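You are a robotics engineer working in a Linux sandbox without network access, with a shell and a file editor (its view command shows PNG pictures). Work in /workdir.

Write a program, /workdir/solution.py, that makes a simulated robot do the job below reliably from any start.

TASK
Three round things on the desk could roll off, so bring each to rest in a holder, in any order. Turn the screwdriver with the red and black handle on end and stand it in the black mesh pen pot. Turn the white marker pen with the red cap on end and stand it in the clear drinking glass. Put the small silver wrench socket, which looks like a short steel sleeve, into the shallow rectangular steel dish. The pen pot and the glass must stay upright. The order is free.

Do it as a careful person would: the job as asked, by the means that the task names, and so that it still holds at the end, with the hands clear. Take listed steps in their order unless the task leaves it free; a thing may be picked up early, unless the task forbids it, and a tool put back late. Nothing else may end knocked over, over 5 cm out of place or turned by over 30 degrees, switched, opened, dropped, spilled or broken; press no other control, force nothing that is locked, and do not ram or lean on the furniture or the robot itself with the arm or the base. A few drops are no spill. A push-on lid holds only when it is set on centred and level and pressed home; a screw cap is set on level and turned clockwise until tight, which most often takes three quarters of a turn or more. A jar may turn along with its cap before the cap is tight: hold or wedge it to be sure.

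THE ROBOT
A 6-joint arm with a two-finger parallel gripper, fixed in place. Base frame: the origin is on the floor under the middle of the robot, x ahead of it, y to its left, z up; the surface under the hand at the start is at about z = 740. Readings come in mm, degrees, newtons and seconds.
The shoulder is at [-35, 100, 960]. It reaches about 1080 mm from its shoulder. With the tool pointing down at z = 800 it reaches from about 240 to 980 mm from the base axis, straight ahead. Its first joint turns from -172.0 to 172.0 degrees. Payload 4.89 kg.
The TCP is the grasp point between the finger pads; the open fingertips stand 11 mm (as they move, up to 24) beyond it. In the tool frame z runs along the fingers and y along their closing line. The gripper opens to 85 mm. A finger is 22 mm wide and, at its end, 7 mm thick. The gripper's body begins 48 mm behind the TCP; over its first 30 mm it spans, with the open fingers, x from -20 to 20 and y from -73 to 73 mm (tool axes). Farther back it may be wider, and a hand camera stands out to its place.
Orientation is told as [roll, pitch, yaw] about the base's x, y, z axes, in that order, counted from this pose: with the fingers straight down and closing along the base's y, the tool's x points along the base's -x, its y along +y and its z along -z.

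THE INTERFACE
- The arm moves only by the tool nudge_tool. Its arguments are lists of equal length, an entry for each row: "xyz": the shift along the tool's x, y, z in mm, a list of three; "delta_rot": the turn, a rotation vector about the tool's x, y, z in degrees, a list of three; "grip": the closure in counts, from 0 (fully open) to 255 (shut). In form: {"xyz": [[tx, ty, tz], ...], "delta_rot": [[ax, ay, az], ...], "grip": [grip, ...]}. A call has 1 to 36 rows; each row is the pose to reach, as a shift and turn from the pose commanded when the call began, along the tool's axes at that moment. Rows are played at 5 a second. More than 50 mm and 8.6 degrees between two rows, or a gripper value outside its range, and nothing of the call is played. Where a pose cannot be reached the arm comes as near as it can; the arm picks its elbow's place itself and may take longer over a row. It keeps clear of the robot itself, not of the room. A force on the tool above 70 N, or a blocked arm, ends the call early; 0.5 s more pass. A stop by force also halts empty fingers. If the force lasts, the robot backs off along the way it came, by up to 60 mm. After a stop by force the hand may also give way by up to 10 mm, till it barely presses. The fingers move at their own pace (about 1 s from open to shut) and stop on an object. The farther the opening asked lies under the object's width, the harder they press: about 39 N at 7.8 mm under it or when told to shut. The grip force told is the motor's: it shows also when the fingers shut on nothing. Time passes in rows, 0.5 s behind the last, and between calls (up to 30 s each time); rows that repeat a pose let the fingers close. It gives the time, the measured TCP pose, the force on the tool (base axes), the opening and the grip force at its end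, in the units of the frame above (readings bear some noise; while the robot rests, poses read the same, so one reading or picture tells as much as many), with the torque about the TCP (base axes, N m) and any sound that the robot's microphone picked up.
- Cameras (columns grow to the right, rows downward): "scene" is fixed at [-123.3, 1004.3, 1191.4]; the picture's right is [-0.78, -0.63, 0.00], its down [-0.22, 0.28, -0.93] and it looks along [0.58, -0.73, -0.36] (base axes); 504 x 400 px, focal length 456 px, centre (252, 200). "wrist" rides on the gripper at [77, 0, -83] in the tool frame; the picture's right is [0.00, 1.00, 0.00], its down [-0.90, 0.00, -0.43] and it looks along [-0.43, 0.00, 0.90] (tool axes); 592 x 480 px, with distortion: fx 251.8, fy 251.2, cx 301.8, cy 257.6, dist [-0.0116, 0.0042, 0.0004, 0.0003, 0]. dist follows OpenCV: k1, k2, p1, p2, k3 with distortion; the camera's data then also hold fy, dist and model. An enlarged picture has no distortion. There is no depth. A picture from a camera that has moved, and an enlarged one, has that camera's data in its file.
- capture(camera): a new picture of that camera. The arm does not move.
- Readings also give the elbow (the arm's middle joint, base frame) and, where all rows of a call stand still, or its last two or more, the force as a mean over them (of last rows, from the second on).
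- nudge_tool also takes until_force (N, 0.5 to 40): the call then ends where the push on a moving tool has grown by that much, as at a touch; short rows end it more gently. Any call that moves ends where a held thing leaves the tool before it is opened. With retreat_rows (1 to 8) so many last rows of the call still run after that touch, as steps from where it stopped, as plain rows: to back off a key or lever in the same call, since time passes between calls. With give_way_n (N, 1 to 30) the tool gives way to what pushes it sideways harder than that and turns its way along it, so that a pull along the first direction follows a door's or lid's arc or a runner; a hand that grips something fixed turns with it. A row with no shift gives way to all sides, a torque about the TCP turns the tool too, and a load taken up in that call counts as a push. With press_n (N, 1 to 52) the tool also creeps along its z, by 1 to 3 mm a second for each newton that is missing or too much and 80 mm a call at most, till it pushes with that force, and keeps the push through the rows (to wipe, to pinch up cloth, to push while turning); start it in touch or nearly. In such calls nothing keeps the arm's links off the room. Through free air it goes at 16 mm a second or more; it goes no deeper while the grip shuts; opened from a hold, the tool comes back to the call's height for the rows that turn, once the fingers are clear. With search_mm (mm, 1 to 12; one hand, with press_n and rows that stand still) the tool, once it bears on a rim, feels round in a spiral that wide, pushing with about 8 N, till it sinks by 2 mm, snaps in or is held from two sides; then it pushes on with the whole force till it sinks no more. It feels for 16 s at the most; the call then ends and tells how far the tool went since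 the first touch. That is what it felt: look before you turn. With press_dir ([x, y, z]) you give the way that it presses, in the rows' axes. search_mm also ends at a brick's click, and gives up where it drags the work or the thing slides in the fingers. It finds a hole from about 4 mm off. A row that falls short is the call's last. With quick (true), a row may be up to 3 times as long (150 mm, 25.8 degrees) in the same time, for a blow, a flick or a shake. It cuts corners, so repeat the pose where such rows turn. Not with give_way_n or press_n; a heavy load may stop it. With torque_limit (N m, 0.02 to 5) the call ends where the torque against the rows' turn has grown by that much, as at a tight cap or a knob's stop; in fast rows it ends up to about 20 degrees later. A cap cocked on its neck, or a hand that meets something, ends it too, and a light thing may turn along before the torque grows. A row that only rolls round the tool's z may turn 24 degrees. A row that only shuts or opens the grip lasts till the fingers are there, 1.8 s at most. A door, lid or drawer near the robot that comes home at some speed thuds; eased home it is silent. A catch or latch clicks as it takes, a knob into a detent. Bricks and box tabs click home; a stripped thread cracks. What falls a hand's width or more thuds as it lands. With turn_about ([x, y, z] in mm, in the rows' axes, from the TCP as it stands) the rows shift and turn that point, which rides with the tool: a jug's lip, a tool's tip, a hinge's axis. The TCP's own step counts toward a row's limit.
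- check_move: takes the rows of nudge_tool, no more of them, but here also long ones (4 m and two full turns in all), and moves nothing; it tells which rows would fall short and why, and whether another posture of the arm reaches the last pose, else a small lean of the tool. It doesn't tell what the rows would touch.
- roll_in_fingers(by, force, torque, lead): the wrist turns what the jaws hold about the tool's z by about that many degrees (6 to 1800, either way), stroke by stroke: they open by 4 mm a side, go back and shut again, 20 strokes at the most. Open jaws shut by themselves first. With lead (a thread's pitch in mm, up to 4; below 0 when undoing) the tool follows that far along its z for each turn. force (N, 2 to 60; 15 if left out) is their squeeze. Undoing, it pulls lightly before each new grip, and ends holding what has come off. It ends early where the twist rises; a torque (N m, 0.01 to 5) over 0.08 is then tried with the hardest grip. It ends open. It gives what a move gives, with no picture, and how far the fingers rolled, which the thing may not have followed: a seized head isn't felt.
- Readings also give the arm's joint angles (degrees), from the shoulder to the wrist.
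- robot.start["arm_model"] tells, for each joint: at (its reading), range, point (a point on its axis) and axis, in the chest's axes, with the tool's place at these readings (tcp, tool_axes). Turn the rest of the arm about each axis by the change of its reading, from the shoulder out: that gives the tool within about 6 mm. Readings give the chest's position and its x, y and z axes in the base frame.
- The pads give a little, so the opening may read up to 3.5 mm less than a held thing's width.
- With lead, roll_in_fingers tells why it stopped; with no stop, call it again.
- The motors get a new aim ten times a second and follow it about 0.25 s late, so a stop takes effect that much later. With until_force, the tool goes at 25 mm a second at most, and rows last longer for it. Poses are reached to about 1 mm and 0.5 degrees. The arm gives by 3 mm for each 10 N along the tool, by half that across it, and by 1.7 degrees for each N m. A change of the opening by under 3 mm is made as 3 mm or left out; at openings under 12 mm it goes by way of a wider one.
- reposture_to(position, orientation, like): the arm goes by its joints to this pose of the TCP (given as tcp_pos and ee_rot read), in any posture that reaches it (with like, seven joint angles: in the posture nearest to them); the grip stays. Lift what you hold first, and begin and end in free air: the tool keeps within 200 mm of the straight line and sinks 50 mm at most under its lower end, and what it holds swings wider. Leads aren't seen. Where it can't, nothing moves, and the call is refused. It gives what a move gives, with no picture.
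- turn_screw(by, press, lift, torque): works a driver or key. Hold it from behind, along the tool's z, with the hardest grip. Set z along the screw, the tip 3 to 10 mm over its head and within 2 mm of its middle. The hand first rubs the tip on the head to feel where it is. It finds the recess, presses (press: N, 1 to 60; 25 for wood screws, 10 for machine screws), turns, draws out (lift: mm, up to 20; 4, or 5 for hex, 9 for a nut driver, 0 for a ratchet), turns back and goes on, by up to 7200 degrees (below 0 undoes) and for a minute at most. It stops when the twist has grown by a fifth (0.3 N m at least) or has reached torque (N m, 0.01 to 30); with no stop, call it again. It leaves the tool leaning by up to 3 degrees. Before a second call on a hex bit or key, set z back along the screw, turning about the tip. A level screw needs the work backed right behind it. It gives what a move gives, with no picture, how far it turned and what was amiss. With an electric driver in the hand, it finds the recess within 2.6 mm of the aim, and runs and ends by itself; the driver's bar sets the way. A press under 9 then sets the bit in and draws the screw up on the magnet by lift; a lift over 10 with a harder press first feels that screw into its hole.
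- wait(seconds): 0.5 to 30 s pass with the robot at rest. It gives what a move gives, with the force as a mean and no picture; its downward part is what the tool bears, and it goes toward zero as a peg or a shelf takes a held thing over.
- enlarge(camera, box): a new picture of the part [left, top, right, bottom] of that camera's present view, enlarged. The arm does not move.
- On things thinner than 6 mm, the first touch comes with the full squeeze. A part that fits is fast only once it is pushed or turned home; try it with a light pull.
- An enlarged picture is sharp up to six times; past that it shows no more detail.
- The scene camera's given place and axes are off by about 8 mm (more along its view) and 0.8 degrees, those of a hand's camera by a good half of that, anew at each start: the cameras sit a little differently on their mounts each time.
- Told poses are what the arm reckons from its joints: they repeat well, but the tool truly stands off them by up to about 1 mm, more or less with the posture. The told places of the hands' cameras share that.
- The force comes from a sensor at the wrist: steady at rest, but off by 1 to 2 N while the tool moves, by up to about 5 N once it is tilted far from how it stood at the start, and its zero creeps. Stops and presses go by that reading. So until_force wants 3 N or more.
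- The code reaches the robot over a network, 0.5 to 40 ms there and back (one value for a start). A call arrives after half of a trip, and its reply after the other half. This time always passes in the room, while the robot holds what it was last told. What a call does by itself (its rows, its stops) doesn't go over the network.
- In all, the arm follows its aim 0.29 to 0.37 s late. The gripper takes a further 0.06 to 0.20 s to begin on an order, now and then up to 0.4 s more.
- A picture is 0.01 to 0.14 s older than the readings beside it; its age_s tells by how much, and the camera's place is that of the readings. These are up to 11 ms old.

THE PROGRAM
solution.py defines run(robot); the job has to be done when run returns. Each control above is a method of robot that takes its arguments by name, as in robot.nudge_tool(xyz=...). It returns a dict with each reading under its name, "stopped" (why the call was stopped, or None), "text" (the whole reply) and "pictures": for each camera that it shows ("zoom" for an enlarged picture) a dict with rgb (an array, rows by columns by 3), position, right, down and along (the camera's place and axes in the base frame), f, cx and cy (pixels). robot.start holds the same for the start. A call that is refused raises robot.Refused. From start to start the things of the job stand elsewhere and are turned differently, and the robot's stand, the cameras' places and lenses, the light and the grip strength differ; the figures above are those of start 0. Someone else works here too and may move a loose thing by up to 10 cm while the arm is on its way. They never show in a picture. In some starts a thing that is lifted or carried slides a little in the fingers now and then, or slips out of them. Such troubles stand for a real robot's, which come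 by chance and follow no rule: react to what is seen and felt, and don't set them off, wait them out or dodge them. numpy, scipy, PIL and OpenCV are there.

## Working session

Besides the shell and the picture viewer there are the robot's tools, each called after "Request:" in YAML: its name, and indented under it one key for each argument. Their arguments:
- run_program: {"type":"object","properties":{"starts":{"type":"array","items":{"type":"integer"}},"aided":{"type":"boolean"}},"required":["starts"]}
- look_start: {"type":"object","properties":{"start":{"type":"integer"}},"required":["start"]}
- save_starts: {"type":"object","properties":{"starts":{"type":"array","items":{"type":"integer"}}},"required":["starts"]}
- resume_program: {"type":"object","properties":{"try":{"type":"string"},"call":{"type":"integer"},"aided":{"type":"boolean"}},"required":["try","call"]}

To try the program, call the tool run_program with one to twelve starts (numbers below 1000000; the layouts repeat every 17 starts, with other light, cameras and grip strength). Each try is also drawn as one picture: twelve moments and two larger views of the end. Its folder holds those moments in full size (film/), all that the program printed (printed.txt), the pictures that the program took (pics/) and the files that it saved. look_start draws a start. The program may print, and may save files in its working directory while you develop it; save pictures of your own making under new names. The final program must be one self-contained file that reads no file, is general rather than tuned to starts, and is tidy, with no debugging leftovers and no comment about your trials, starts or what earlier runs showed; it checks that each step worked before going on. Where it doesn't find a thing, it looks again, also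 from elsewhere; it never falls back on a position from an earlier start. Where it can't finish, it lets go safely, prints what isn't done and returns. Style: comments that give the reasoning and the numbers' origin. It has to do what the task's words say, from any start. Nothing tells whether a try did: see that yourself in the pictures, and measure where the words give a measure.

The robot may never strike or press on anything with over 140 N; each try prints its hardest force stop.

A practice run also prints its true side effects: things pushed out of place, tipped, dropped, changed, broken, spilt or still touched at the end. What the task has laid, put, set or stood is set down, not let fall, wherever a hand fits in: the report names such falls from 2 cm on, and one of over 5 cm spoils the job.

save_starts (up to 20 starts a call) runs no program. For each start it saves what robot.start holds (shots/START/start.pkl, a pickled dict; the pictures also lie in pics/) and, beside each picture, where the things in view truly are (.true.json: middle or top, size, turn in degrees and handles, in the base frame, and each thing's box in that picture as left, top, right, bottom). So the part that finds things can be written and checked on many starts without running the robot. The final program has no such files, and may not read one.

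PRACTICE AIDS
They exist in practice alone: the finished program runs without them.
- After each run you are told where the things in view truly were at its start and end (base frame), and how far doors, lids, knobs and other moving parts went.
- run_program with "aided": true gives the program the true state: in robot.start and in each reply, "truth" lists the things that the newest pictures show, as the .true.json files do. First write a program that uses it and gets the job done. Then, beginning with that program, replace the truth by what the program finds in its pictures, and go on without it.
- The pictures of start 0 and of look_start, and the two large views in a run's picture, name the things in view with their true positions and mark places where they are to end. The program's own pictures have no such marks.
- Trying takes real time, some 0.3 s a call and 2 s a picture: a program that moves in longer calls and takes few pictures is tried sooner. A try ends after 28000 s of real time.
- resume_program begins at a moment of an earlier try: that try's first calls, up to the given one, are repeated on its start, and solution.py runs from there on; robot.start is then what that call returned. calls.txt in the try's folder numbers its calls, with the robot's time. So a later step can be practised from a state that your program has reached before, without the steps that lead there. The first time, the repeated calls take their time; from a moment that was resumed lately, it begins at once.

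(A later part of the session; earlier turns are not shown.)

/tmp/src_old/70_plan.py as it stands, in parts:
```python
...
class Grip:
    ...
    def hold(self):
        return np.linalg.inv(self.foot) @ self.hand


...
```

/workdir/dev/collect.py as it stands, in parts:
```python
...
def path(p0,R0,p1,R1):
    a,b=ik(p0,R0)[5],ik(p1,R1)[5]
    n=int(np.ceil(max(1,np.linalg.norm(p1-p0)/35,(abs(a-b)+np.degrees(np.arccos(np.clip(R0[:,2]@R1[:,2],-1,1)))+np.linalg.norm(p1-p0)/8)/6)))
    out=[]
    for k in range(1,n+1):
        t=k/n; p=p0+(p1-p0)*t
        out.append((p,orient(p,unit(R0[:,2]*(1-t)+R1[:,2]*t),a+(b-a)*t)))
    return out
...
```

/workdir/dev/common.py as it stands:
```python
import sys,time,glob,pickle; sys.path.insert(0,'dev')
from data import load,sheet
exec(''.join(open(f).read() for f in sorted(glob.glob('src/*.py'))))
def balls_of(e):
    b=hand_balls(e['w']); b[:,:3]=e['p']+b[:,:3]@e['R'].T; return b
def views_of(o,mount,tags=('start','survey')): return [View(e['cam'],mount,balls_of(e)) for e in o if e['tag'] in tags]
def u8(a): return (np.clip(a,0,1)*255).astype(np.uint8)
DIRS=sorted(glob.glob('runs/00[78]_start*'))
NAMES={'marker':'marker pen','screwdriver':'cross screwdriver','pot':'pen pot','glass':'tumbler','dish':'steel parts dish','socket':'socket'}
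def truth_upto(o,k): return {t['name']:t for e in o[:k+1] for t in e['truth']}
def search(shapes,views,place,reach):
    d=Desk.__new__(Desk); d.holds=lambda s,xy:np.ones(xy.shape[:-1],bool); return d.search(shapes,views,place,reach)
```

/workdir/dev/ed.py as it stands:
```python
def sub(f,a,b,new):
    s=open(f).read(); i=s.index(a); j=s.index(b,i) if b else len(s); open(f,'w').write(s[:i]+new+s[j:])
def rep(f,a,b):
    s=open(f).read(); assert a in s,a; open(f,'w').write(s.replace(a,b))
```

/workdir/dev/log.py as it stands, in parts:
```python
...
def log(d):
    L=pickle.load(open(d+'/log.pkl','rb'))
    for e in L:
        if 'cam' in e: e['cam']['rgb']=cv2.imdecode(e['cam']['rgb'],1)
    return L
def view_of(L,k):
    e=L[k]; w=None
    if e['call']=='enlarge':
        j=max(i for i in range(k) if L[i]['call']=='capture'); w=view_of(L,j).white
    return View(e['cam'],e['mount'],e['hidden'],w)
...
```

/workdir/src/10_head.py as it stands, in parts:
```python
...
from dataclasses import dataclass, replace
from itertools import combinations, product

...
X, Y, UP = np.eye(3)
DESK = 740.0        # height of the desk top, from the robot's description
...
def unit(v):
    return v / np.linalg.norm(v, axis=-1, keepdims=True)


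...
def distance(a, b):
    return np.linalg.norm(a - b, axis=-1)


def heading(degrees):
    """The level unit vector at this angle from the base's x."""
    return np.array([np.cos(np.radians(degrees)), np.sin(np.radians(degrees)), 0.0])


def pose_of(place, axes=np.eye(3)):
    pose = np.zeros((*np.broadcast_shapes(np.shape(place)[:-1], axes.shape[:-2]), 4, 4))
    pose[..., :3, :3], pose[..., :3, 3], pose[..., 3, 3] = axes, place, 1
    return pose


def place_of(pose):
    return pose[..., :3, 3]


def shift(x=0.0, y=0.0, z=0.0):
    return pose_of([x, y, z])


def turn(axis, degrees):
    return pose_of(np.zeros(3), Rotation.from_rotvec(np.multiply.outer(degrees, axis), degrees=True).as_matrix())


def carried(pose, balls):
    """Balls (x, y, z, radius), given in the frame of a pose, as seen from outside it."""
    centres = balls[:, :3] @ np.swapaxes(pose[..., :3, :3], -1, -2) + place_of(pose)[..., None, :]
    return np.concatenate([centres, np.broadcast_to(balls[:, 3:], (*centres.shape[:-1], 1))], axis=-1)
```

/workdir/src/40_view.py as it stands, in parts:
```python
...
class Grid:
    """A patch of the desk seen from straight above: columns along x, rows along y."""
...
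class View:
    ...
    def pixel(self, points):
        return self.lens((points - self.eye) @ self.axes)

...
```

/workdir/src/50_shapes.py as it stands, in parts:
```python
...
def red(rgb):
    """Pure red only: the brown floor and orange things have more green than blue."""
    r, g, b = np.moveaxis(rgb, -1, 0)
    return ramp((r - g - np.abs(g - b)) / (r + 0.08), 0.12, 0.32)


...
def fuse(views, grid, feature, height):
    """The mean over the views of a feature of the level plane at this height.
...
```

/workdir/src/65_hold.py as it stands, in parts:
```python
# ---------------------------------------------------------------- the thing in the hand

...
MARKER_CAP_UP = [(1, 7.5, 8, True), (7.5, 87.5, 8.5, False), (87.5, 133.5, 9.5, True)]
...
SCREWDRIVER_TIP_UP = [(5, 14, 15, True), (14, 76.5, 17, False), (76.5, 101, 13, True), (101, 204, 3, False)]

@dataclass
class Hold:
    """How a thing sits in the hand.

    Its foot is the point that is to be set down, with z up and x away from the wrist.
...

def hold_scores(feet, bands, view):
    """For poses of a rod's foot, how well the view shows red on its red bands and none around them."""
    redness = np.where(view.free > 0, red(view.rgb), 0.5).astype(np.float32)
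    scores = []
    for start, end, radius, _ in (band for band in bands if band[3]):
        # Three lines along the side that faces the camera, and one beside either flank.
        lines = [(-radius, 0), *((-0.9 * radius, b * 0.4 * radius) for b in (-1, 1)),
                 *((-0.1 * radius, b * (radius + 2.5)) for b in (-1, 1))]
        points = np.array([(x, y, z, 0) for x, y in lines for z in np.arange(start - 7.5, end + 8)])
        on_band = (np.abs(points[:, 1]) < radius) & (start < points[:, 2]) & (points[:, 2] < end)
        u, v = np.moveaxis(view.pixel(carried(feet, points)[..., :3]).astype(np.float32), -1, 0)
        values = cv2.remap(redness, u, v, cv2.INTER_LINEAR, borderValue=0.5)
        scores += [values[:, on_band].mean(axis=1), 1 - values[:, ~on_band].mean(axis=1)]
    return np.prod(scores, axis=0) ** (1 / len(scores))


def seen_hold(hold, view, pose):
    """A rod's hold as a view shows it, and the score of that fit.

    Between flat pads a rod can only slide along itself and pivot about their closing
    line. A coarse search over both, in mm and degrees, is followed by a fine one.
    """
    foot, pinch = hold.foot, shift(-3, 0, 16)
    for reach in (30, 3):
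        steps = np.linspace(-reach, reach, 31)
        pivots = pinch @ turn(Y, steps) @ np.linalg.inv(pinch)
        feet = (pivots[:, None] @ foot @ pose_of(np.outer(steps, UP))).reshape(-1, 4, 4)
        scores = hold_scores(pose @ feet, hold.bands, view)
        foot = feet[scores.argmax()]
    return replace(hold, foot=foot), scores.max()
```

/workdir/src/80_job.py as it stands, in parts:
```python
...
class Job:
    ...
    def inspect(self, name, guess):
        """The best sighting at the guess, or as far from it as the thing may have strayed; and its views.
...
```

View /workdir/dev/out.png

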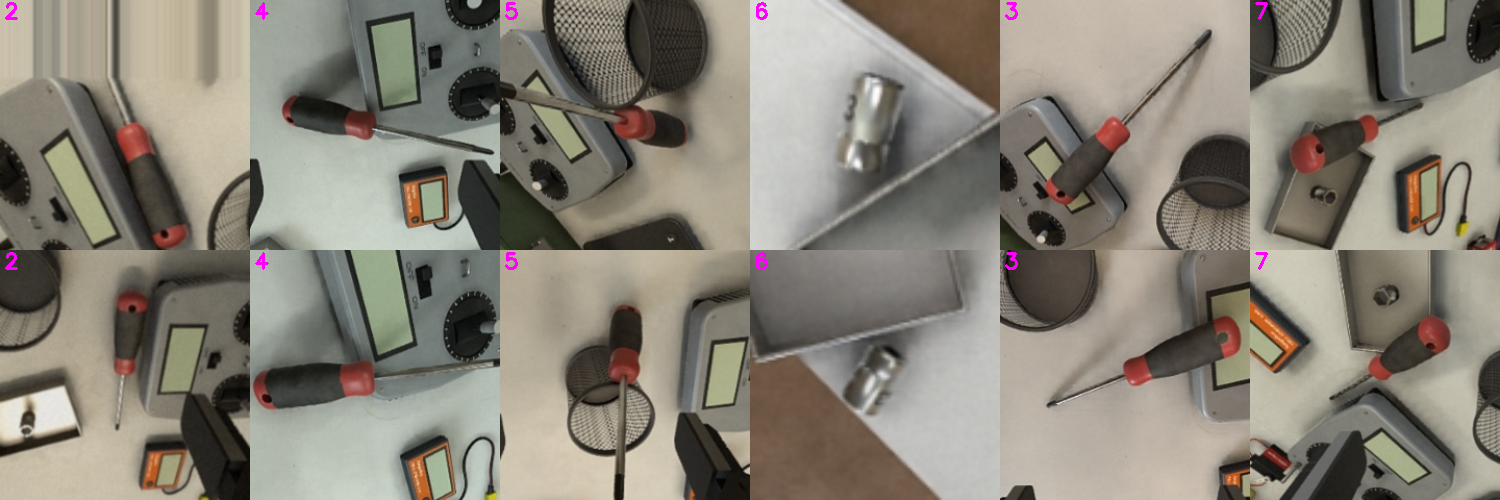

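```bash
cd /workdir && cp -r src dev/src_v1 && python - <<'E'
import sys,re; sys.path.insert(0,'dev')
from ed import *
f='src/65_hold.py'
rep(f,'# ---------------------------------------------------------------- the thing in the hand','# ---------------------------------------------------------------- things that don\'t lie flat')
rep(f,'''

@dataclass
class Hold:''','''
# Frames at the ends of a lying rod, with x leading out of it. The screwdriver lies 4 degrees off level.
CAP, PLUG = shift(67.5, 0, 9), turn(UP, 180) @ shift(67.5, 0, 9)
BUTT = turn(UP, 180) @ shift(102, 0, 18) @ turn(Y, -4)
RODS = {"marker": (PLUG, MARKER_CAP_UP), "screwdriver": (BUTT, SCREWDRIVER_TIP_UP)}


@dataclass
class Hold:''')
sub(f,'def hold_scores','def seen_hold','''def rod_scores(feet, axes, bands, view):
    """For places of a rod's foot and its axes, how well the view shows red on its red bands and none around them."""
    beside = unit(np.cross(axes, feet - view.eye))
    poses = pose_of(feet, np.stack([np.cross(beside, axes), beside, axes], axis=-1))
    redness = np.where(view.free > 0, red(view.rgb), 0.5).astype(np.float32)
    scores = []
    for start, end, radius, _ in (band for band in bands if band[3]):
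        # Three lines along the side that faces the camera, and one beside either flank.
        lines = [(-radius, 0), *((-0.9 * radius, b * 0.4 * radius) for b in (-1, 1)),
                 *((-0.1 * radius, b * (radius + 2.5)) for b in (-1, 1))]
        points = np.array([(x, y, z, 0) for x, y in lines for z in np.arange(start - 7.5, end + 8)])
        on_band = (np.abs(points[:, 1]) < radius) & (start < points[:, 2]) & (points[:, 2] < end)
        u, v = np.moveaxis(view.pixel(carried(poses, points)[..., :3]).astype(np.float32), -1, 0)
        values = cv2.remap(redness, u, v, cv2.INTER_LINEAR, borderValue=0.5)
        scores += [values[:, on_band].mean(axis=1), 1 - values[:, ~on_band].mean(axis=1)]
    return np.prod(scores, axis=0) ** (1 / len(scores))


''')
rep(f,'''        scores = hold_scores(pose @ feet, hold.bands, view)
''','''        scores = rod_scores(place_of(pose @ feet), (pose @ feet)[:, :3, 2], hold.bands, view)
''')
s=open(f).read().rstrip('\n')+'''


def red_lumps(views, place):
    """The middles of the pieces of space near a place that are red in every view."""
    grid, heights = Grid(place, 200, 2.0), np.arange(0, 150, 2)
    inside = np.min([[fuse([view], grid, red, height) for height in heights] for view in views], axis=0) > 0.5
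    labels, _ = ndimage.label(inside)
    large = 1 + np.flatnonzero(np.bincount(labels.ravel())[1:] > 20)
    return np.reshape(ndimage.center_of_mass(inside, labels, large), (-1, 3))[:, ::-1] * 2 + [*grid.corner, DESK]


def rod_in_space(name, views, place):
    end, bands = RODS[name]
    first, second = ((start + stop) / 2 for start, stop, _, is_red in bands if is_red)
    pairs = np.array([(a, b) for a, b in permutations(red_lumps(views, place), 2) if abs(distance(a, b) - second + first) < 12])
    if not len(pairs):
        return None
    axes = unit(pairs[:, 1] - pairs[:, 0])
    feet = pairs.mean(axis=1) - axes * (first + second) / 2
    scores = np.min([rod_scores(feet, axes, bands, view) for view in views], axis=0)
    return feet[scores.argmax()], axes[scores.argmax()], np.sort(scores)[::-1], pairs[scores.argmax()]


'''
open(f,'w').write(s)
rep('src/10_head.py','combinations, product','combinations, permutations, product')
E
cat > dev/r1.py <<'E'
exec(open('dev/log.py').read())
from multiprocessing import Pool
def one(d):
    cv2.setNumThreads(1); L=log(d); out=[]; last={}
    for name in RODS:
        ks=[k for k,e in enumerate(L) if e['call']=='capture' and f'inspect({name})' in e['stack']]
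        for a,b in zip(ks[0::2],ks[1::2]):
            t=L[b]['truth'][name]; W=[view_of(L,a),view_of(L,b)]; v=W[1]
            ray=v.axes@unit(np.array([0,-.28,1])); c=v.eye+ray*(DESK-v.eye[2])/ray[2]
            key=(name,tuple(t['centre']),tuple(np.round(c[:2]/40)))
            if key in last: continue
            last[key]=1
            r=rod_in_space(name,W,c); near=distance(c[:2],np.array(t['centre'][:2]))
            if r is None: out.append((name,d[-1],b,near,t['centre'][2],None)); continue
            f,ax,sc,p=r; mid=f+ax*(67.5 if name=='marker' else 102); e=mid-t['centre']; h=heading(t['yaw'])
            out.append((name,d[-1],b,near,t['centre'][2],sc,e@h,e@np.cross(UP,h),e[2],np.degrees(np.arcsin(ax[2])),p[:,2]-DESK,distance(*p)))
    return out
R=sum(Pool(2).map(one,sorted(glob.glob('runs/022_*'))),[]); pickle.dump(R,open('dev/r1.pkl','wb'))
for n in RODS:
    T=[r for r in R if r[0]==n and r[3]<130]; F=[r for r in T if r[4]<758 and r[5] is not None and np.hypot(r[6],r[7])<20]
    print(n,len(T),'flat found',len(F),'score',np.round(np.sort([r[5][0] for r in F])[[0,1,2,3,len(F)//2]],2),'second',np.round(max(r[5][1] for r in F if len(r[5])>1),2))
    A=np.array([[*r[6:10],*r[10],r[11]] for r in F]); print('  along side z tilt h1 h2 d: mean',A.mean(0).round(1),'sd',A.std(0).round(1),'max',np.abs(A-A.mean(0)).max(0).round(1))
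    for r in R:
        if r[0]==n and not any(r is x for x in F): print('  ',r[1:3],round(r[3]),r[4],r[5] is not None and (np.round(r[5][:2],2),np.round(r[6:10]),np.round(r[10])))
E
time python dev/r1.py
```

```text
marker 38 flat found 37 score [0.69 0.71 0.77 0.81 0.87] second 0.54
  along side z tilt h1 h2 d: mean [ -0.7   1.8   7.9   2.6  14.1  18.8 106. ] sd [1.2 1.8 2.1 2.  1.  3.4 0.8] max [ 2.1  4.1  6.8  6.4  2.2 10.8  2.1]
   ('6', 127) 109 748.0 False
screwdriver 55 flat found 24 score [0.71 0.78 0.79 0.79 0.83] second 0.82
  along side z tilt h1 h2 d: mean [-0.3 -1.   7.3 -1.8 24.8 22.3 79.8] sd [1.5 3.1 2.2 1.1 1.3 1.3 0.6] max [2.8 7.5 5.1 1.9 2.8 2.4 1.3]
   ('1', 258) 64 763.0 (array([0.79, 0.78], dtype=float32), array([-106.,    1.,    1.,   -2.]), array([27., 24.]))
   ('1', 264) 13 763.0 (array([0.87, 0.73], dtype=float32), array([-0., -0.,  3.,  2.]), array([23., 25.]))
   ('1', 314) 30 755.0 (array([0.73, 0.73], dtype=float32), array([-105.,    3.,   11.,    1.]), array([24., 26.]))
   ('3', 263) 10 755.0 (array([0.73, 0.5 ], dtype=float32), array([-106.,    3.,   11.,    4.]), array([20., 26.]))
   ('3', 289) 72 773.0 (array([0.88, 0.71], dtype=float32), array([ -1.,   1.,  -2., -19.]), array([61., 35.]))
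   ('3', 295) 5 773.0 (array([0.84, 0.77], dtype=float32), array([ -5.,   2.,  -2., -10.]), array([48., 32.]))
   ('3', 322) 15 780.0 (array([0.83, 0.7 ], dtype=float32), array([ -3.,   2.,  -4., -25.]), array([76., 41.]))
   ('3', 342) 35 780.0 (array([0.85, 0.71], dtype=float32), array([ -2.,   2.,  -3., -24.]), array([75., 41.]))
   ('3', 414) 18 780.0 (array([0.86, 0.71], dtype=float32), array([ -2.,   2.,  -4., -25.]), array([76., 41.]))
   ('3', 448) 16 780.0 (array([0.88, 0.7 ], dtype=float32), array([ -2.,   3.,  -4., -25.]), array([75., 41.]))
   ('3', 467) 17 780.0 (array([0.88, 0.7 ], dtype=float32), array([ -1.,   3.,  -4., -25.]), array([75., 41.]))
   ('3', 501) 21 780.0 (array([0.87, 0.7 ], dtype=float32), array([ -2.,   3.,  -3., -25.]), array([77., 42.]))
   ('3', 551) 23 777.0 (array([0.9 , 0.71], dtype=float32), array([ -0.,   5.,  -0., -23.]), array([74., 41.]))
   ('3', 570) 27 771.0 (array([0.91, 0.71], dtype=float32), array([  0.,   4.,   2., -21.]), array([67., 37.]))
   ('4', 229) 7 755.0 (array([0.74, 0.72], dtype=float32), array([-106.,    1.,   11.,    4.]), array([20., 25.]))
   ('4', 256) 80 798.0 (array([0.75, 0.66], dtype=float32), array([ 1., -5., -7., 19.]), array([21., 47.]))
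   ('4', 262) 19 798.0 (array([0.66, 0.57], dtype=float32), array([-100.,   -2.,  -40.,  -17.]), array([45., 22.]))
   ('4', 289) 333 798.0 (array([0., 0.], dtype=float32), array([ 390., -178.,  -43.,    1.]), array([14., 15.]))
   ('4', 295) 22 798.0 (array([0.67, 0.65], dtype=float32), array([-100.,   -2.,  -40.,  -17.]), array([45., 22.]))
   ('4', 301) 299 798.0 (array([0.46, 0.  ], dtype=float32), array([-230.,   53.,  -46.,  -48.]), array([83., 19.]))
   ('4', 307) 200 798.0 (array([0.86, 0.77], dtype=float32), array([-15.,  10.,  21.,  36.]), array([25., 70.]))
   ('4', 313) 97 798.0 (array([0.91, 0.72], dtype=float32), array([ 2., -1., -4., 20.]), array([21., 50.]))
   ('4', 345) 20 798.0 (array([0.66, 0.61], dtype=float32), array([-100.,   -1.,  -39.,  -16.]), array([45., 22.]))
   ('4', 351) 7 798.0 (array([0.66, 0.51], dtype=float32), array([-99.,   3., -41., -18.]), array([47., 22.]))
   ('4', 357) 75 798.0 (array([0.66, 0.57], dtype=float32), array([-100.,   -4.,  -38.,  -16.]), array([45., 24.]))
   ('4', 506) 99 798.0 (array([0.91, 0.72], dtype=float32), array([ 2., -1., -4., 20.]), array([22., 50.]))
   ('5', 201) 10 755.0 (array([0.74, 0.68], dtype=float32), array([-106.,   -0.,   11.,    3.]), array([22., 26.]))
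   ('5', 229) 53 840.0 (array([0., 0.], dtype=float32), array([  0.,   6., -10.,  65.]), array([ 5., 79.]))
   ('5', 235) 53 840.0 False
   ('5', 262) 481 840.0 False
   ('5', 268) 472 840.0 False
   ('5', 301) 488 840.0 False
   ('5', 369) 439 840.0 False
   ('6', 200) 155 766.0 False
   ('6', 206) 8 766.0 (array([0.74, 0.7 ], dtype=float32), array([ 1., -3.,  2.,  1.]), array([27., 28.]))
   ('7', 348) 121 769.0 (array([0.69, 0.39], dtype=float32), array([ 5., -1., -1., -7.]), array([39., 29.]))
   ('7', 354) 19 769.0 (array([0.83, 0.73], dtype=float32), array([ -0.,  -3.,  -1., -12.]), array([47., 30.]))
   ('7', 374) 8 769.0 (array([0.84, 0.8 ], dtype=float32), array([ 1., -2., -1., -8.]), array([41., 30.]))
   ('7', 412) 13 755.0 (array([0.74, 0.67], dtype=float32), array([-106.,    2.,    9.,    0.]), array([24., 24.]))
real	0m38.797s
user	1m12.606s
sys	0m2.109s
```

```bash
cd /workdir; ls; ls src dev; wc -l src/*.py; diff -r src dev/src_v1 | head -150; cat dev/build.sh
```

```text
dev
pics
runs
shots
solution.py
src
start0
summ.py
dev:
base.py
build.sh
c1.py
cal.pkl
cal.py
cal2.pkl
cal3.pkl
collect.py
common.py
d1.py
d2.pkl
d2.py
d3.py
d4.pkl
d4.py
d5.py
d6.py
data.py
drop.py
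e_edge.py
e_in.py
e_miss.py
e_near.py
e_near2.py
e_soc.py
e_soc2.py
e_survey.py
ed.py
exp1.py
f1.py
f2.py
f3.py
f4.py
f5.py
f6.py
h1.py
h2.py
hooks.py
layouts.pkl
log.py
mk_dens.py
mk_soc.py
n.sh
odd.sh
out.png
p1.py
p2.py
r1.pkl
r1.py
src_v1
t_cal.py
t_cal2.py
t_kin.py
t_plan.py
t_tight.py
topple.py
v1.py
v10.py
v11.py
v12.py
v13.py
v14.py
v15.py
v2.py
v3.py
v4.py
v5.py
v6.py
v7.py
v8.py
v9.py
v_route.py
v_soc.py

src:
10_head.py
20_arm.py
30_hand.py
40_view.py
50_shapes.py
60_desk.py
65_hold.py
70_plan.py
80_job.py
   76 src/10_head.py
  130 src/20_arm.py
   42 src/30_hand.py
  144 src/40_view.py
  301 src/50_shapes.py
  118 src/60_desk.py
   93 src/65_hold.py
  211 src/70_plan.py
  320 src/80_job.py
 1435 total
diff -r src/10_head.py dev/src_v1/10_head.py
13c13
< from itertools import combinations, permutations, product
---
> from itertools import combinations, product
diff -r src/65_hold.py dev/src_v1/65_hold.py
1c1
< # ---------------------------------------------------------------- things that don't lie flat
---
> # ---------------------------------------------------------------- the thing in the hand
12,16d11
< # Frames at the ends of a lying rod, with x leading out of it. The screwdriver lies 4 degrees off level.
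< CAP, PLUG = shift(67.5, 0, 9), turn(UP, 180) @ shift(67.5, 0, 9)
< BUTT = turn(UP, 180) @ shift(102, 0, 18) @ turn(Y, -4)
< RODS = {"marker": (PLUG, MARKER_CAP_UP), "screwdriver": (BUTT, SCREWDRIVER_TIP_UP)}
< 
39,42c34,35
< def rod_scores(feet, axes, bands, view):
<     """For places of a rod's foot and its axes, how well the view shows red on its red bands and none around them."""
<     beside = unit(np.cross(axes, feet - view.eye))
<     poses = pose_of(feet, np.stack([np.cross(beside, axes), beside, axes], axis=-1))
---
> def hold_scores(feet, bands, view):
>     """For poses of a rod's foot, how well the view shows red on its red bands and none around them."""
51c44
<         u, v = np.moveaxis(view.pixel(carried(poses, points)[..., :3]).astype(np.float32), -1, 0)
---
>         u, v = np.moveaxis(view.pixel(carried(feet, points)[..., :3]).astype(np.float32), -1, 0)
68c61
<         scores = rod_scores(place_of(pose @ feet), (pose @ feet)[:, :3, 2], hold.bands, view)
---
>         scores = hold_scores(pose @ feet, hold.bands, view)
71,91d63
< 
< 
< def red_lumps(views, place):
<     """The middles of the pieces of space near a place that are red in every view."""
<     grid, heights = Grid(place, 200, 2.0), np.arange(0, 150, 2)
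<     inside = np.min([[fuse([view], grid, red, height) for height in heights] for view in views], axis=0) > 0.5
<     labels, _ = ndimage.label(inside)
<     large = 1 + np.flatnonzero(np.bincount(labels.ravel())[1:] > 20)
<     return np.reshape(ndimage.center_of_mass(inside, labels, large), (-1, 3))[:, ::-1] * 2 + [*grid.corner, DESK]
< 
< 
< def rod_in_space(name, views, place):
<     end, bands = RODS[name]
<     first, second = ((start + stop) / 2 for start, stop, _, is_red in bands if is_red)
<     pairs = np.array([(a, b) for a, b in permutations(red_lumps(views, place), 2) if abs(distance(a, b) - second + first) < 12])
<     if not len(pairs):
<         return None
<     axes = unit(pairs[:, 1] - pairs[:, 0])
<     feet = pairs.mean(axis=1) - axes * (first + second) / 2
<     scores = np.min([rod_scores(feet, axes, bands, view) for view in views], axis=0)
<     return feet[scores.argmax()], axes[scores.argmax()], np.sort(scores)[::-1], pairs[scores.argmax()]
#!/bin/bash
cd /workdir; cat src/*.py > solution.py; [ "$1" = dev ] && cat dev/hooks.py >> solution.py; python -c "import ast;ast.parse(open('solution.py').read())" && wc -l solution.py
```

```bash
cd /workdir; cat src/10_head.py src/20_arm.py src/30_hand.py src/40_view.py
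```

```text
"""Put a socket into a dish, stand a marker in a glass and a screwdriver in a pen pot.

The hand camera sweeps the desk; the sweep also tells how the camera sits on its
mount. Each thing is looked at afresh just before it is gripped, each holder just
before it is used, and the result after every release. Hand poses are chosen for
reach and for room, against a model of the hand and a map of the desk.

Units are mm, degrees and newtons; places are in the base frame unless told otherwise.
A pose is a 4 x 4 matrix, and most functions take whole stacks of them.
"""
from contextlib import suppress
from dataclasses import dataclass, replace
from itertools import combinations, permutations, product

import cv2
import numpy as np
from scipy import ndimage
from scipy.optimize import least_squares, minimize
from scipy.spatial.transform import Rotation

X, Y, UP = np.eye(3)
DESK = 740.0        # height of the desk top, from the robot's description
WORK_CENTRE, WORK_HALF = (550, 400), 600        # a square round the part of the desk that is in reach


class Setback(Exception):
    """A step did not work out, and the job has to be taken up again by looking."""


class DeadEnd(Setback):
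    """A setback that trying again at once will not mend."""


# ---------------------------------------------------------------- geometry

def unit(v):
    return v / np.linalg.norm(v, axis=-1, keepdims=True)


def dot(a, b):
    return (a * b).sum(axis=-1)


def distance(a, b):
    return np.linalg.norm(a - b, axis=-1)


def heading(degrees):
    """The level unit vector at this angle from the base's x."""
    return np.array([np.cos(np.radians(degrees)), np.sin(np.radians(degrees)), 0.0])


def pose_of(place, axes=np.eye(3)):
    pose = np.zeros((*np.broadcast_shapes(np.shape(place)[:-1], axes.shape[:-2]), 4, 4))
    pose[..., :3, :3], pose[..., :3, 3], pose[..., 3, 3] = axes, place, 1
    return pose


def place_of(pose):
    return pose[..., :3, 3]


def shift(x=0.0, y=0.0, z=0.0):
    return pose_of([x, y, z])


def turn(axis, degrees):
    return pose_of(np.zeros(3), Rotation.from_rotvec(np.multiply.outer(degrees, axis), degrees=True).as_matrix())


def carried(pose, balls):
    """Balls (x, y, z, radius), given in the frame of a pose, as seen from outside it."""
    centres = balls[:, :3] @ np.swapaxes(pose[..., :3, :3], -1, -2) + place_of(pose)[..., None, :]
    return np.concatenate([centres, np.broadcast_to(balls[:, 3:], (*centres.shape[:-1], 1))], axis=-1)


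# ---------------------------------------------------------------- the arm

# From the robot's arm model: where the first two joint axes cross, how far the wrist
# stands beside the arm's plane, and the lengths from joint to joint and on to the TCP.
SHOULDER = np.array([60.0, 0.0, 960.0])
ASIDE, UPPER_ARM, FOREARM, LINK, TOOL = 134, 425, 392, 100, 242
# Elbow, wrist bend and roll: their ranges, less the ends where the arm is stretched,
# folded onto itself or has two wrist axes in line.
JOINTS_LOW, JOINTS_HIGH = np.array([14, 25, -172]), np.array([145, 155, 172])


def wrist_of(place, z):
    """The wrist's centre, the normal of the arm's plane and the direction of the short wrist link."""
    centre = place - TOOL * z
    x, y, _ = np.moveaxis(centre - SHOULDER, -1, 0)
    swing = np.arctan2(y, x) - np.arcsin(ASIDE / np.maximum(np.hypot(x, y), ASIDE))
    normal = np.stack([-np.sin(swing), np.cos(swing), 0 * swing], axis=-1)
    return centre, normal, unit(np.cross(z, normal))


def joints(pose):
    """The angles of the three joints that limit this job: elbow, wrist bend and roll."""
    x, z = pose[..., :3, 0], pose[..., :3, 2]
    centre, normal, link = wrist_of(place_of(pose), z)
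    span = centre - LINK * link - ASIDE * normal - SHOULDER
    elbow = np.arccos(((dot(span, span) - UPPER_ARM ** 2 - FOREARM ** 2) / (2 * UPPER_ARM * FOREARM)).clip(-1, 1))
    roll = np.arctan2(dot(np.cross(x, link), z), -dot(x, link))
    return np.degrees(np.stack([elbow, np.arccos(dot(z, normal)), roll], axis=-1))


def slack(pose):
    """How far the joints are from their nearest limits; below zero, the pose can't be taken."""
    angles = joints(pose)
    return np.minimum(angles - JOINTS_LOW, JOINTS_HIGH - angles).min(axis=-1)


def aimed(place, z, roll):
    """The pose with the tool along z and the last joint at roll; at 0 the camera is on the arm's side."""
    x = -wrist_of(place, z)[2]
    return pose_of(place, np.stack([x, np.cross(z, x), z], axis=-1)) @ turn(UP, roll)


def between(start, goal, step=30):
    """Poses along a straight line. The roll is taken from the joint, so it never winds past its stop."""
    rolls = joints(np.array([start, goal]))[:, 2]

    def cut(rows):
        share = np.linspace(0, 1, rows + 1)
        mixed = start + share[:, None, None] * (goal - start)
        return aimed(place_of(mixed), unit(mixed[:, :3, 2]), np.interp(share, [0, 1], rolls))

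    # 6.5 degrees a row, where the tool turns fastest, keeps well under the 8.6 allowed.
    fine = Rotation.from_matrix(cut(40)[:, :3, :3])
    swing = 40 * np.degrees((fine[:-1].inv() * fine[1:]).magnitude().max())
    return cut(int(max(np.linalg.norm(place_of(goal - start)) / step, swing / 6.5)) + 1)[1:]


def through(corners, step=30):
    """Poses along straight lines from corner to corner."""
    legs = [between(a, b, step) for a, b in zip(corners, corners[1:]) if not np.allclose(a, b)]
    return np.concatenate(legs or [corners[-1:]])


def raised(pose, height):
    """The pose lifted to at least this height over the desk, and drawn in where that is out of reach."""
    lifted = shift(z=max(0, DESK + height - pose[2, 3])) @ pose
    inward = shift(*unit((SHOULDER - place_of(pose)) * [1, 1, 0]) * 4)
    while lifted[2, 3] > pose[2, 3] and joints(lifted)[0] <= JOINTS_LOW[0]:
        lifted = inward @ lifted
    return lifted


def arm_balls(pose):
    """The wrist housings and the forearm's end as balls; their sizes are from the scene picture."""
    z = pose[..., :3, 2]
    centre, normal, link = wrist_of(place_of(pose), z)
    joint = centre - LINK * link
    centres = np.stack([centre, joint, joint - ASIDE / 2 * normal, joint - ASIDE * normal], axis=-2)
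    return np.concatenate([centres, np.full((*centres.shape[:-1], 1), 62.0)], axis=-1)


class Arm:
    """Moves in absolute poses, on top of the robot's relative rows."""

    def __init__(self, robot):
        self.robot, self.reading, self.closure = robot, robot.start, 0

    @property
    def pose(self):
        axes = Rotation.from_euler("xyz", self.reading["ee_rot"], degrees=True).as_matrix() * [-1, 1, -1]
        return pose_of(self.reading["tcp_pos"], axes)

    @property
    def opening(self):
        return self.reading["grip_width"]

    def play(self, poses, **stops):
        """Go through the poses; gives the reason if the robot stopped on the way."""
        for first in range(0, len(poses), 28):       # under half a turn in one call
            rows = np.linalg.inv(self.pose) @ poses[first:first + 28]
            self.reading = self.robot.nudge_tool(
                xyz=place_of(rows).tolist(), grip=[self.closure] * len(rows),
                delta_rot=Rotation.from_matrix(rows[:, :3, :3]).as_rotvec(degrees=True).tolist(), **stops)
            if self.reading["stopped"]:
                return self.reading["stopped"]
        return None

    def follow(self, poses):
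        stopped = self.play(poses)
        if stopped or np.linalg.norm(place_of(self.pose - poses[-1])) > 10:
            raise Setback(f"a move ended early ({stopped})")

    def go(self, goal, step=30):
        self.follow(between(self.pose, goal, step))

    def feel(self, goal, step=4):
        """Move slowly and stop at a touch, the lightest that the sensor tells; gives the way left to go."""
        self.play(between(self.pose, goal, step), until_force=4)
        return np.linalg.norm(place_of(self.pose - goal))

    def set_opening(self, opening):
        """The table holds openings that were read at these counts."""
        self.closure = int(np.interp(opening, [0, 15.1, 32.5, 48.4, 65.3, 85], [255, 210, 160, 110, 60, 0]))
        self.play(self.pose[None])

    def settle(self):
        """Give the fingers time to shut, should they have lost what they held."""
        self.reading = self.robot.wait(seconds=1)


# ---------------------------------------------------------------- the hand's shape

CAMERA = np.array([77.0, 0.0, -83.0])       # its told place in the tool frame
PADS = 16       # so many of the hand's balls are its finger pads, which may come close to the desk


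def fingertip(opening):
    """How far the fingertips stand beyond the TCP: they swing forward as they shut."""
    return np.interp(opening, [0, 32, 48, 65, 85], [24, 23.5, 21, 17.5, 11])


def pad_corners(opening):
    """Points (x, y, z, 0) round the ends of the pads' inner faces, whose corners are rounded by 4 mm."""
    return np.array([(a * (7 + 4 * np.cos(t)), b * opening / 2, fingertip(opening) - 4 + 4 * np.sin(t), 0)
                     for b in (-1, 1) for a in (-1, 1) for t in np.radians(range(0, 91, 15))])


def finger_places(pose, opening):
    """Where the two fingertips are in plan."""
    return carried(pose, np.array([(0, b * (opening / 2 + 4), fingertip(opening), 0) for b in (-1, 1)]))[:, :2]


def hand_balls(opening):
    """The hand as balls (x, y, z, radius) in the tool frame, the pads first.

    The sizes are the description's, filled in from enlarged pictures of the hand.
    """
    gap, tip = opening / 2, fingertip(opening)
    knuckle = np.array([gap + 24, tip - 46])
    crank = np.array([54 + 0.11 * opening, -62 - 0.3 * opening])
    root, pivot = np.array([gap + 9, tip - 44]), np.array([13.0, -85.0])
    both = (-1, 1)
    balls = [(5 * a, b * (gap + 6), tip - back, 6.5) for back in (6.5, 15, 24, 33) for a in both for b in both]
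    for t in np.linspace(0, 1, 5):
        for (y, z), x, r in ((knuckle + t * (crank - knuckle), 5, 10), (root + t * (pivot - root), 12, 9)):
            balls += [(a * x, b * y, z, r) for a in both for b in both]
    balls += [(0, b * 18, -68, 21) for b in both] + [(0, b * 40, -88, 14) for b in both]
    balls += [(0, 0, z, 39) for z in range(-115, -220, -25)]
    balls += [(-42, 0, -101, 23), (55, 0, -115, 14), (80, 0, -100, 27)]     # rear lug, bracket, camera
    return np.array(balls, float)


# ---------------------------------------------------------------- pictures

class Grid:
    """A patch of the desk seen from straight above: columns along x, rows along y."""

    def __init__(self, centre, half, step):
        self.step = step
        self.corner = np.asarray(centre[:2], float) - half
        span = np.arange(0, 2 * half + step / 2, step)
        self.xy = np.dstack(np.meshgrid(span, span)) + self.corner

    def at(self, height):
        return np.dstack([self.xy, np.full(self.xy.shape[:2], DESK + height)])

    def cell(self, xy):
        """The (row, column) under a place."""
        index = np.rint((np.asarray(xy)[..., :2] - self.corner) / self.step).astype(int)
        return tuple(np.moveaxis(index.clip(0, len(self.xy) - 1), -1, 0)[::-1])


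class View:
    """A picture from the hand camera, in colours that are relative to the desk's."""

    def __init__(self, picture, mount, hidden, white=None):
        """mount: the camera's shift and turn from its told place; hidden: balls in the way."""
        self.picture, self.hidden = picture, hidden
        told = np.column_stack([picture["right"], picture["down"], picture["along"]])
        self.eye = picture["position"] + told @ mount[:3]
        self.axes = told @ Rotation.from_rotvec(mount[3:], degrees=True).as_matrix()
        self.focal = np.array([picture["f"], picture.get("fy", picture["f"])])
        self.centre = np.array([picture["cx"], picture["cy"]])
        self.k1, self.k2 = picture.get("dist", (0, 0))[:2]      # the other terms are under 0.2 px
        rgb = picture["rgb"].astype(np.float32)
        self.free = self.mask(hidden, rgb.shape[:2])
        if white is None:
            # The desk is the brightest large surface in view.
            pixels = rgb[::4, ::4].reshape(-1, 3)
            light = pixels.min(axis=1)
            white = np.median(pixels[light >= 0.85 * np.percentile(light, 95)], axis=0)
        self.white = white
        self.rgb = rgb / np.maximum(white, 1)
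        if "dist" not in picture:
            # An enlarged picture has about two pixels to a grid's cell: finer lines would alias.
            self.rgb = cv2.GaussianBlur(self.rgb, (0, 0), 1)

    def mask(self, balls, shape):
        """1 where no ball covers the picture, with 3 mm to spare."""
        free = np.ones(shape, np.float32)
        angles = np.radians(np.arange(0, 360, 20))[:, None]
        for ball in balls:
            toward, radius = ball[:3] - self.eye, ball[3] + 3
            if toward @ self.axes[:, 2] > radius:
                across = unit(np.cross(toward, self.axes[:, 0]))
                ring = np.cos(angles) * across + np.sin(angles) * unit(np.cross(toward, across))
                contour = ball[:3] + ring * radius / np.sqrt(1 - radius ** 2 / (toward @ toward))
                cv2.fillConvexPoly(free, np.rint(self.pixel(contour)).astype(np.int32), 0)
        return free

    def pixel(self, points):
        return self.lens((points - self.eye) @ self.axes)

    def lens(self, local):
        """The pixel of places that are given in the camera's own frame."""
        flat = (local[..., :2] / np.maximum(local[..., 2:], 1)).clip(-3, 3)
        r2 = (flat ** 2).sum(axis=-1, keepdims=True)
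        return self.centre + self.focal * flat * (1 + self.k1 * r2 + self.k2 * r2 ** 2)

    def sample(self, points):
        """The colours at an array (rows, columns, 3) of places, and where they are in view."""
        u, v = np.moveaxis(self.pixel(points).astype(np.float32), -1, 0)
        return (cv2.remap(self.rgb, u, v, cv2.INTER_LINEAR, borderMode=cv2.BORDER_REPLICATE),
                cv2.remap(self.free, u, v, cv2.INTER_NEAREST))


def common_spots(views):
    """Spots that show in two views, as (view, other view, place in the one, place in the other).

    They are matched in top views, where they look alike from every side.
    """
    sift, spots, pairs = cv2.SIFT_create(1500, contrastThreshold=0.015, enable_precise_upscale=True), [], []
    for view in views:
        along = view.axes[:, 2]
        grid = Grid(view.eye + along * (DESK - view.eye[2]) / along[2], 400, 1.0)
        rgb, seen = view.sample(grid.at(15))
        image = (np.sqrt(rgb.mean(axis=-1) / 1.3).clip(0, 1) * 255).astype(np.uint8)
        keys, looks = sift.detectAndCompute(image, cv2.erode(seen, np.ones((15, 15))).astype(np.uint8))
        spots.append((np.array([[*(grid.corner + key.pt), DESK + 15] for key in keys]), looks))
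    for (i, (here, looks)), (j, (there, others)) in combinations(enumerate(spots), 2):
        if min(len(here), len(there)) > 1:
            near = (np.linalg.norm(here[:, None] - there, axis=-1) < 50).astype(np.uint8)
            for found in cv2.BFMatcher().knnMatch(looks, others, k=2, mask=near):
                if len(found) == 2 and found[0].distance < min(250, 0.7 * found[1].distance):
                    pairs.append((i, j, here[found[0].queryIdx], there[found[0].trainIdx]))
    return pairs


def largest(mask):
    """The largest connected piece of a mask."""
    labels, _ = ndimage.label(mask)
    return labels == 1 + np.bincount(labels.ravel())[1:].argmax()


def extremes(left, right):
    """The top row and the innermost column of each finger, from their pixels (column, row)."""
    return np.array([left[:, 1].min(), right[:, 1].min(), left[:, 0].max(), right[:, 0].min()])


def calibrate(views, poses):
    """The camera's shift and turn from its told place, from pictures taken as told with the hand open.

    The fingertips, which are near, must show where they are: that fixes the shift.
    Two rays to one spot on the desk, which is far, must meet: that fixes the turn.
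    """
    # The fingers are what stays dark while the desk passes behind them.
    dark = np.max([view.rgb.min(axis=-1) for view in views], axis=0) < 0.6
    column, row = views[0].centre.astype(int)
    rows, columns = np.indices(dark.shape)
    window = (np.abs(rows - row - 55) < 55) & (np.abs(columns - column) < 130)
    # Half a pixel goes from a pixel's middle to its upper and inner edges.
    fingers = extremes(*(np.argwhere(largest(dark & window & (side * (columns - column) > 0)))[:, ::-1]
                         - [side / 2, 0.5] for side in (-1, 1)))
    pads = np.mean([(carried(pose, pad_corners(85))[:, :3] - view.eye) @ view.axes
                    for view, pose in zip(views, poses)], axis=0)
    eyes, axes = np.array([view.eye for view in views]), np.array([view.axes for view in views])
    pairs = common_spots(views)
    ends = [np.array([pair[k] for pair in pairs], int) for k in (0, 1)]
    rays = [np.einsum("nji,nj->ni", axes[k], unit(np.reshape([pair[side] for pair in pairs], (-1, 3)) - eyes[k]))
            for side, k in zip((2, 3), ends)]

    def misses(mount, scale):
        twist = Rotation.from_rotvec(mount[3:], degrees=True).as_matrix()
        off = extremes(*np.split(views[0].lens((pads - mount[:3]) @ twist), 2)) - fingers
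        eye = eyes + axes @ mount[:3]
        a, b = (np.einsum("nij,nj->ni", axes[k] @ twist, ray) for k, ray in zip(ends, rays))
        gap = dot(eye[ends[1]] - eye[ends[0]], unit(np.cross(a, b))) / scale
        # False matches get little say; the told place is good to about 5 mm and 0.4 degrees.
        return np.r_[np.sign(gap) * np.sqrt(np.log1p(gap ** 2)) * scale, off * 2, mount[:3] / 5, mount[3:] / 0.4]

    mount = np.zeros(6)
    for scale in (6, 2, 0.7):
        mount = least_squares(misses, mount, args=(scale,), x_scale=[1, 1, 1, 0.1, 0.1, 0.1]).x
    return mount
```

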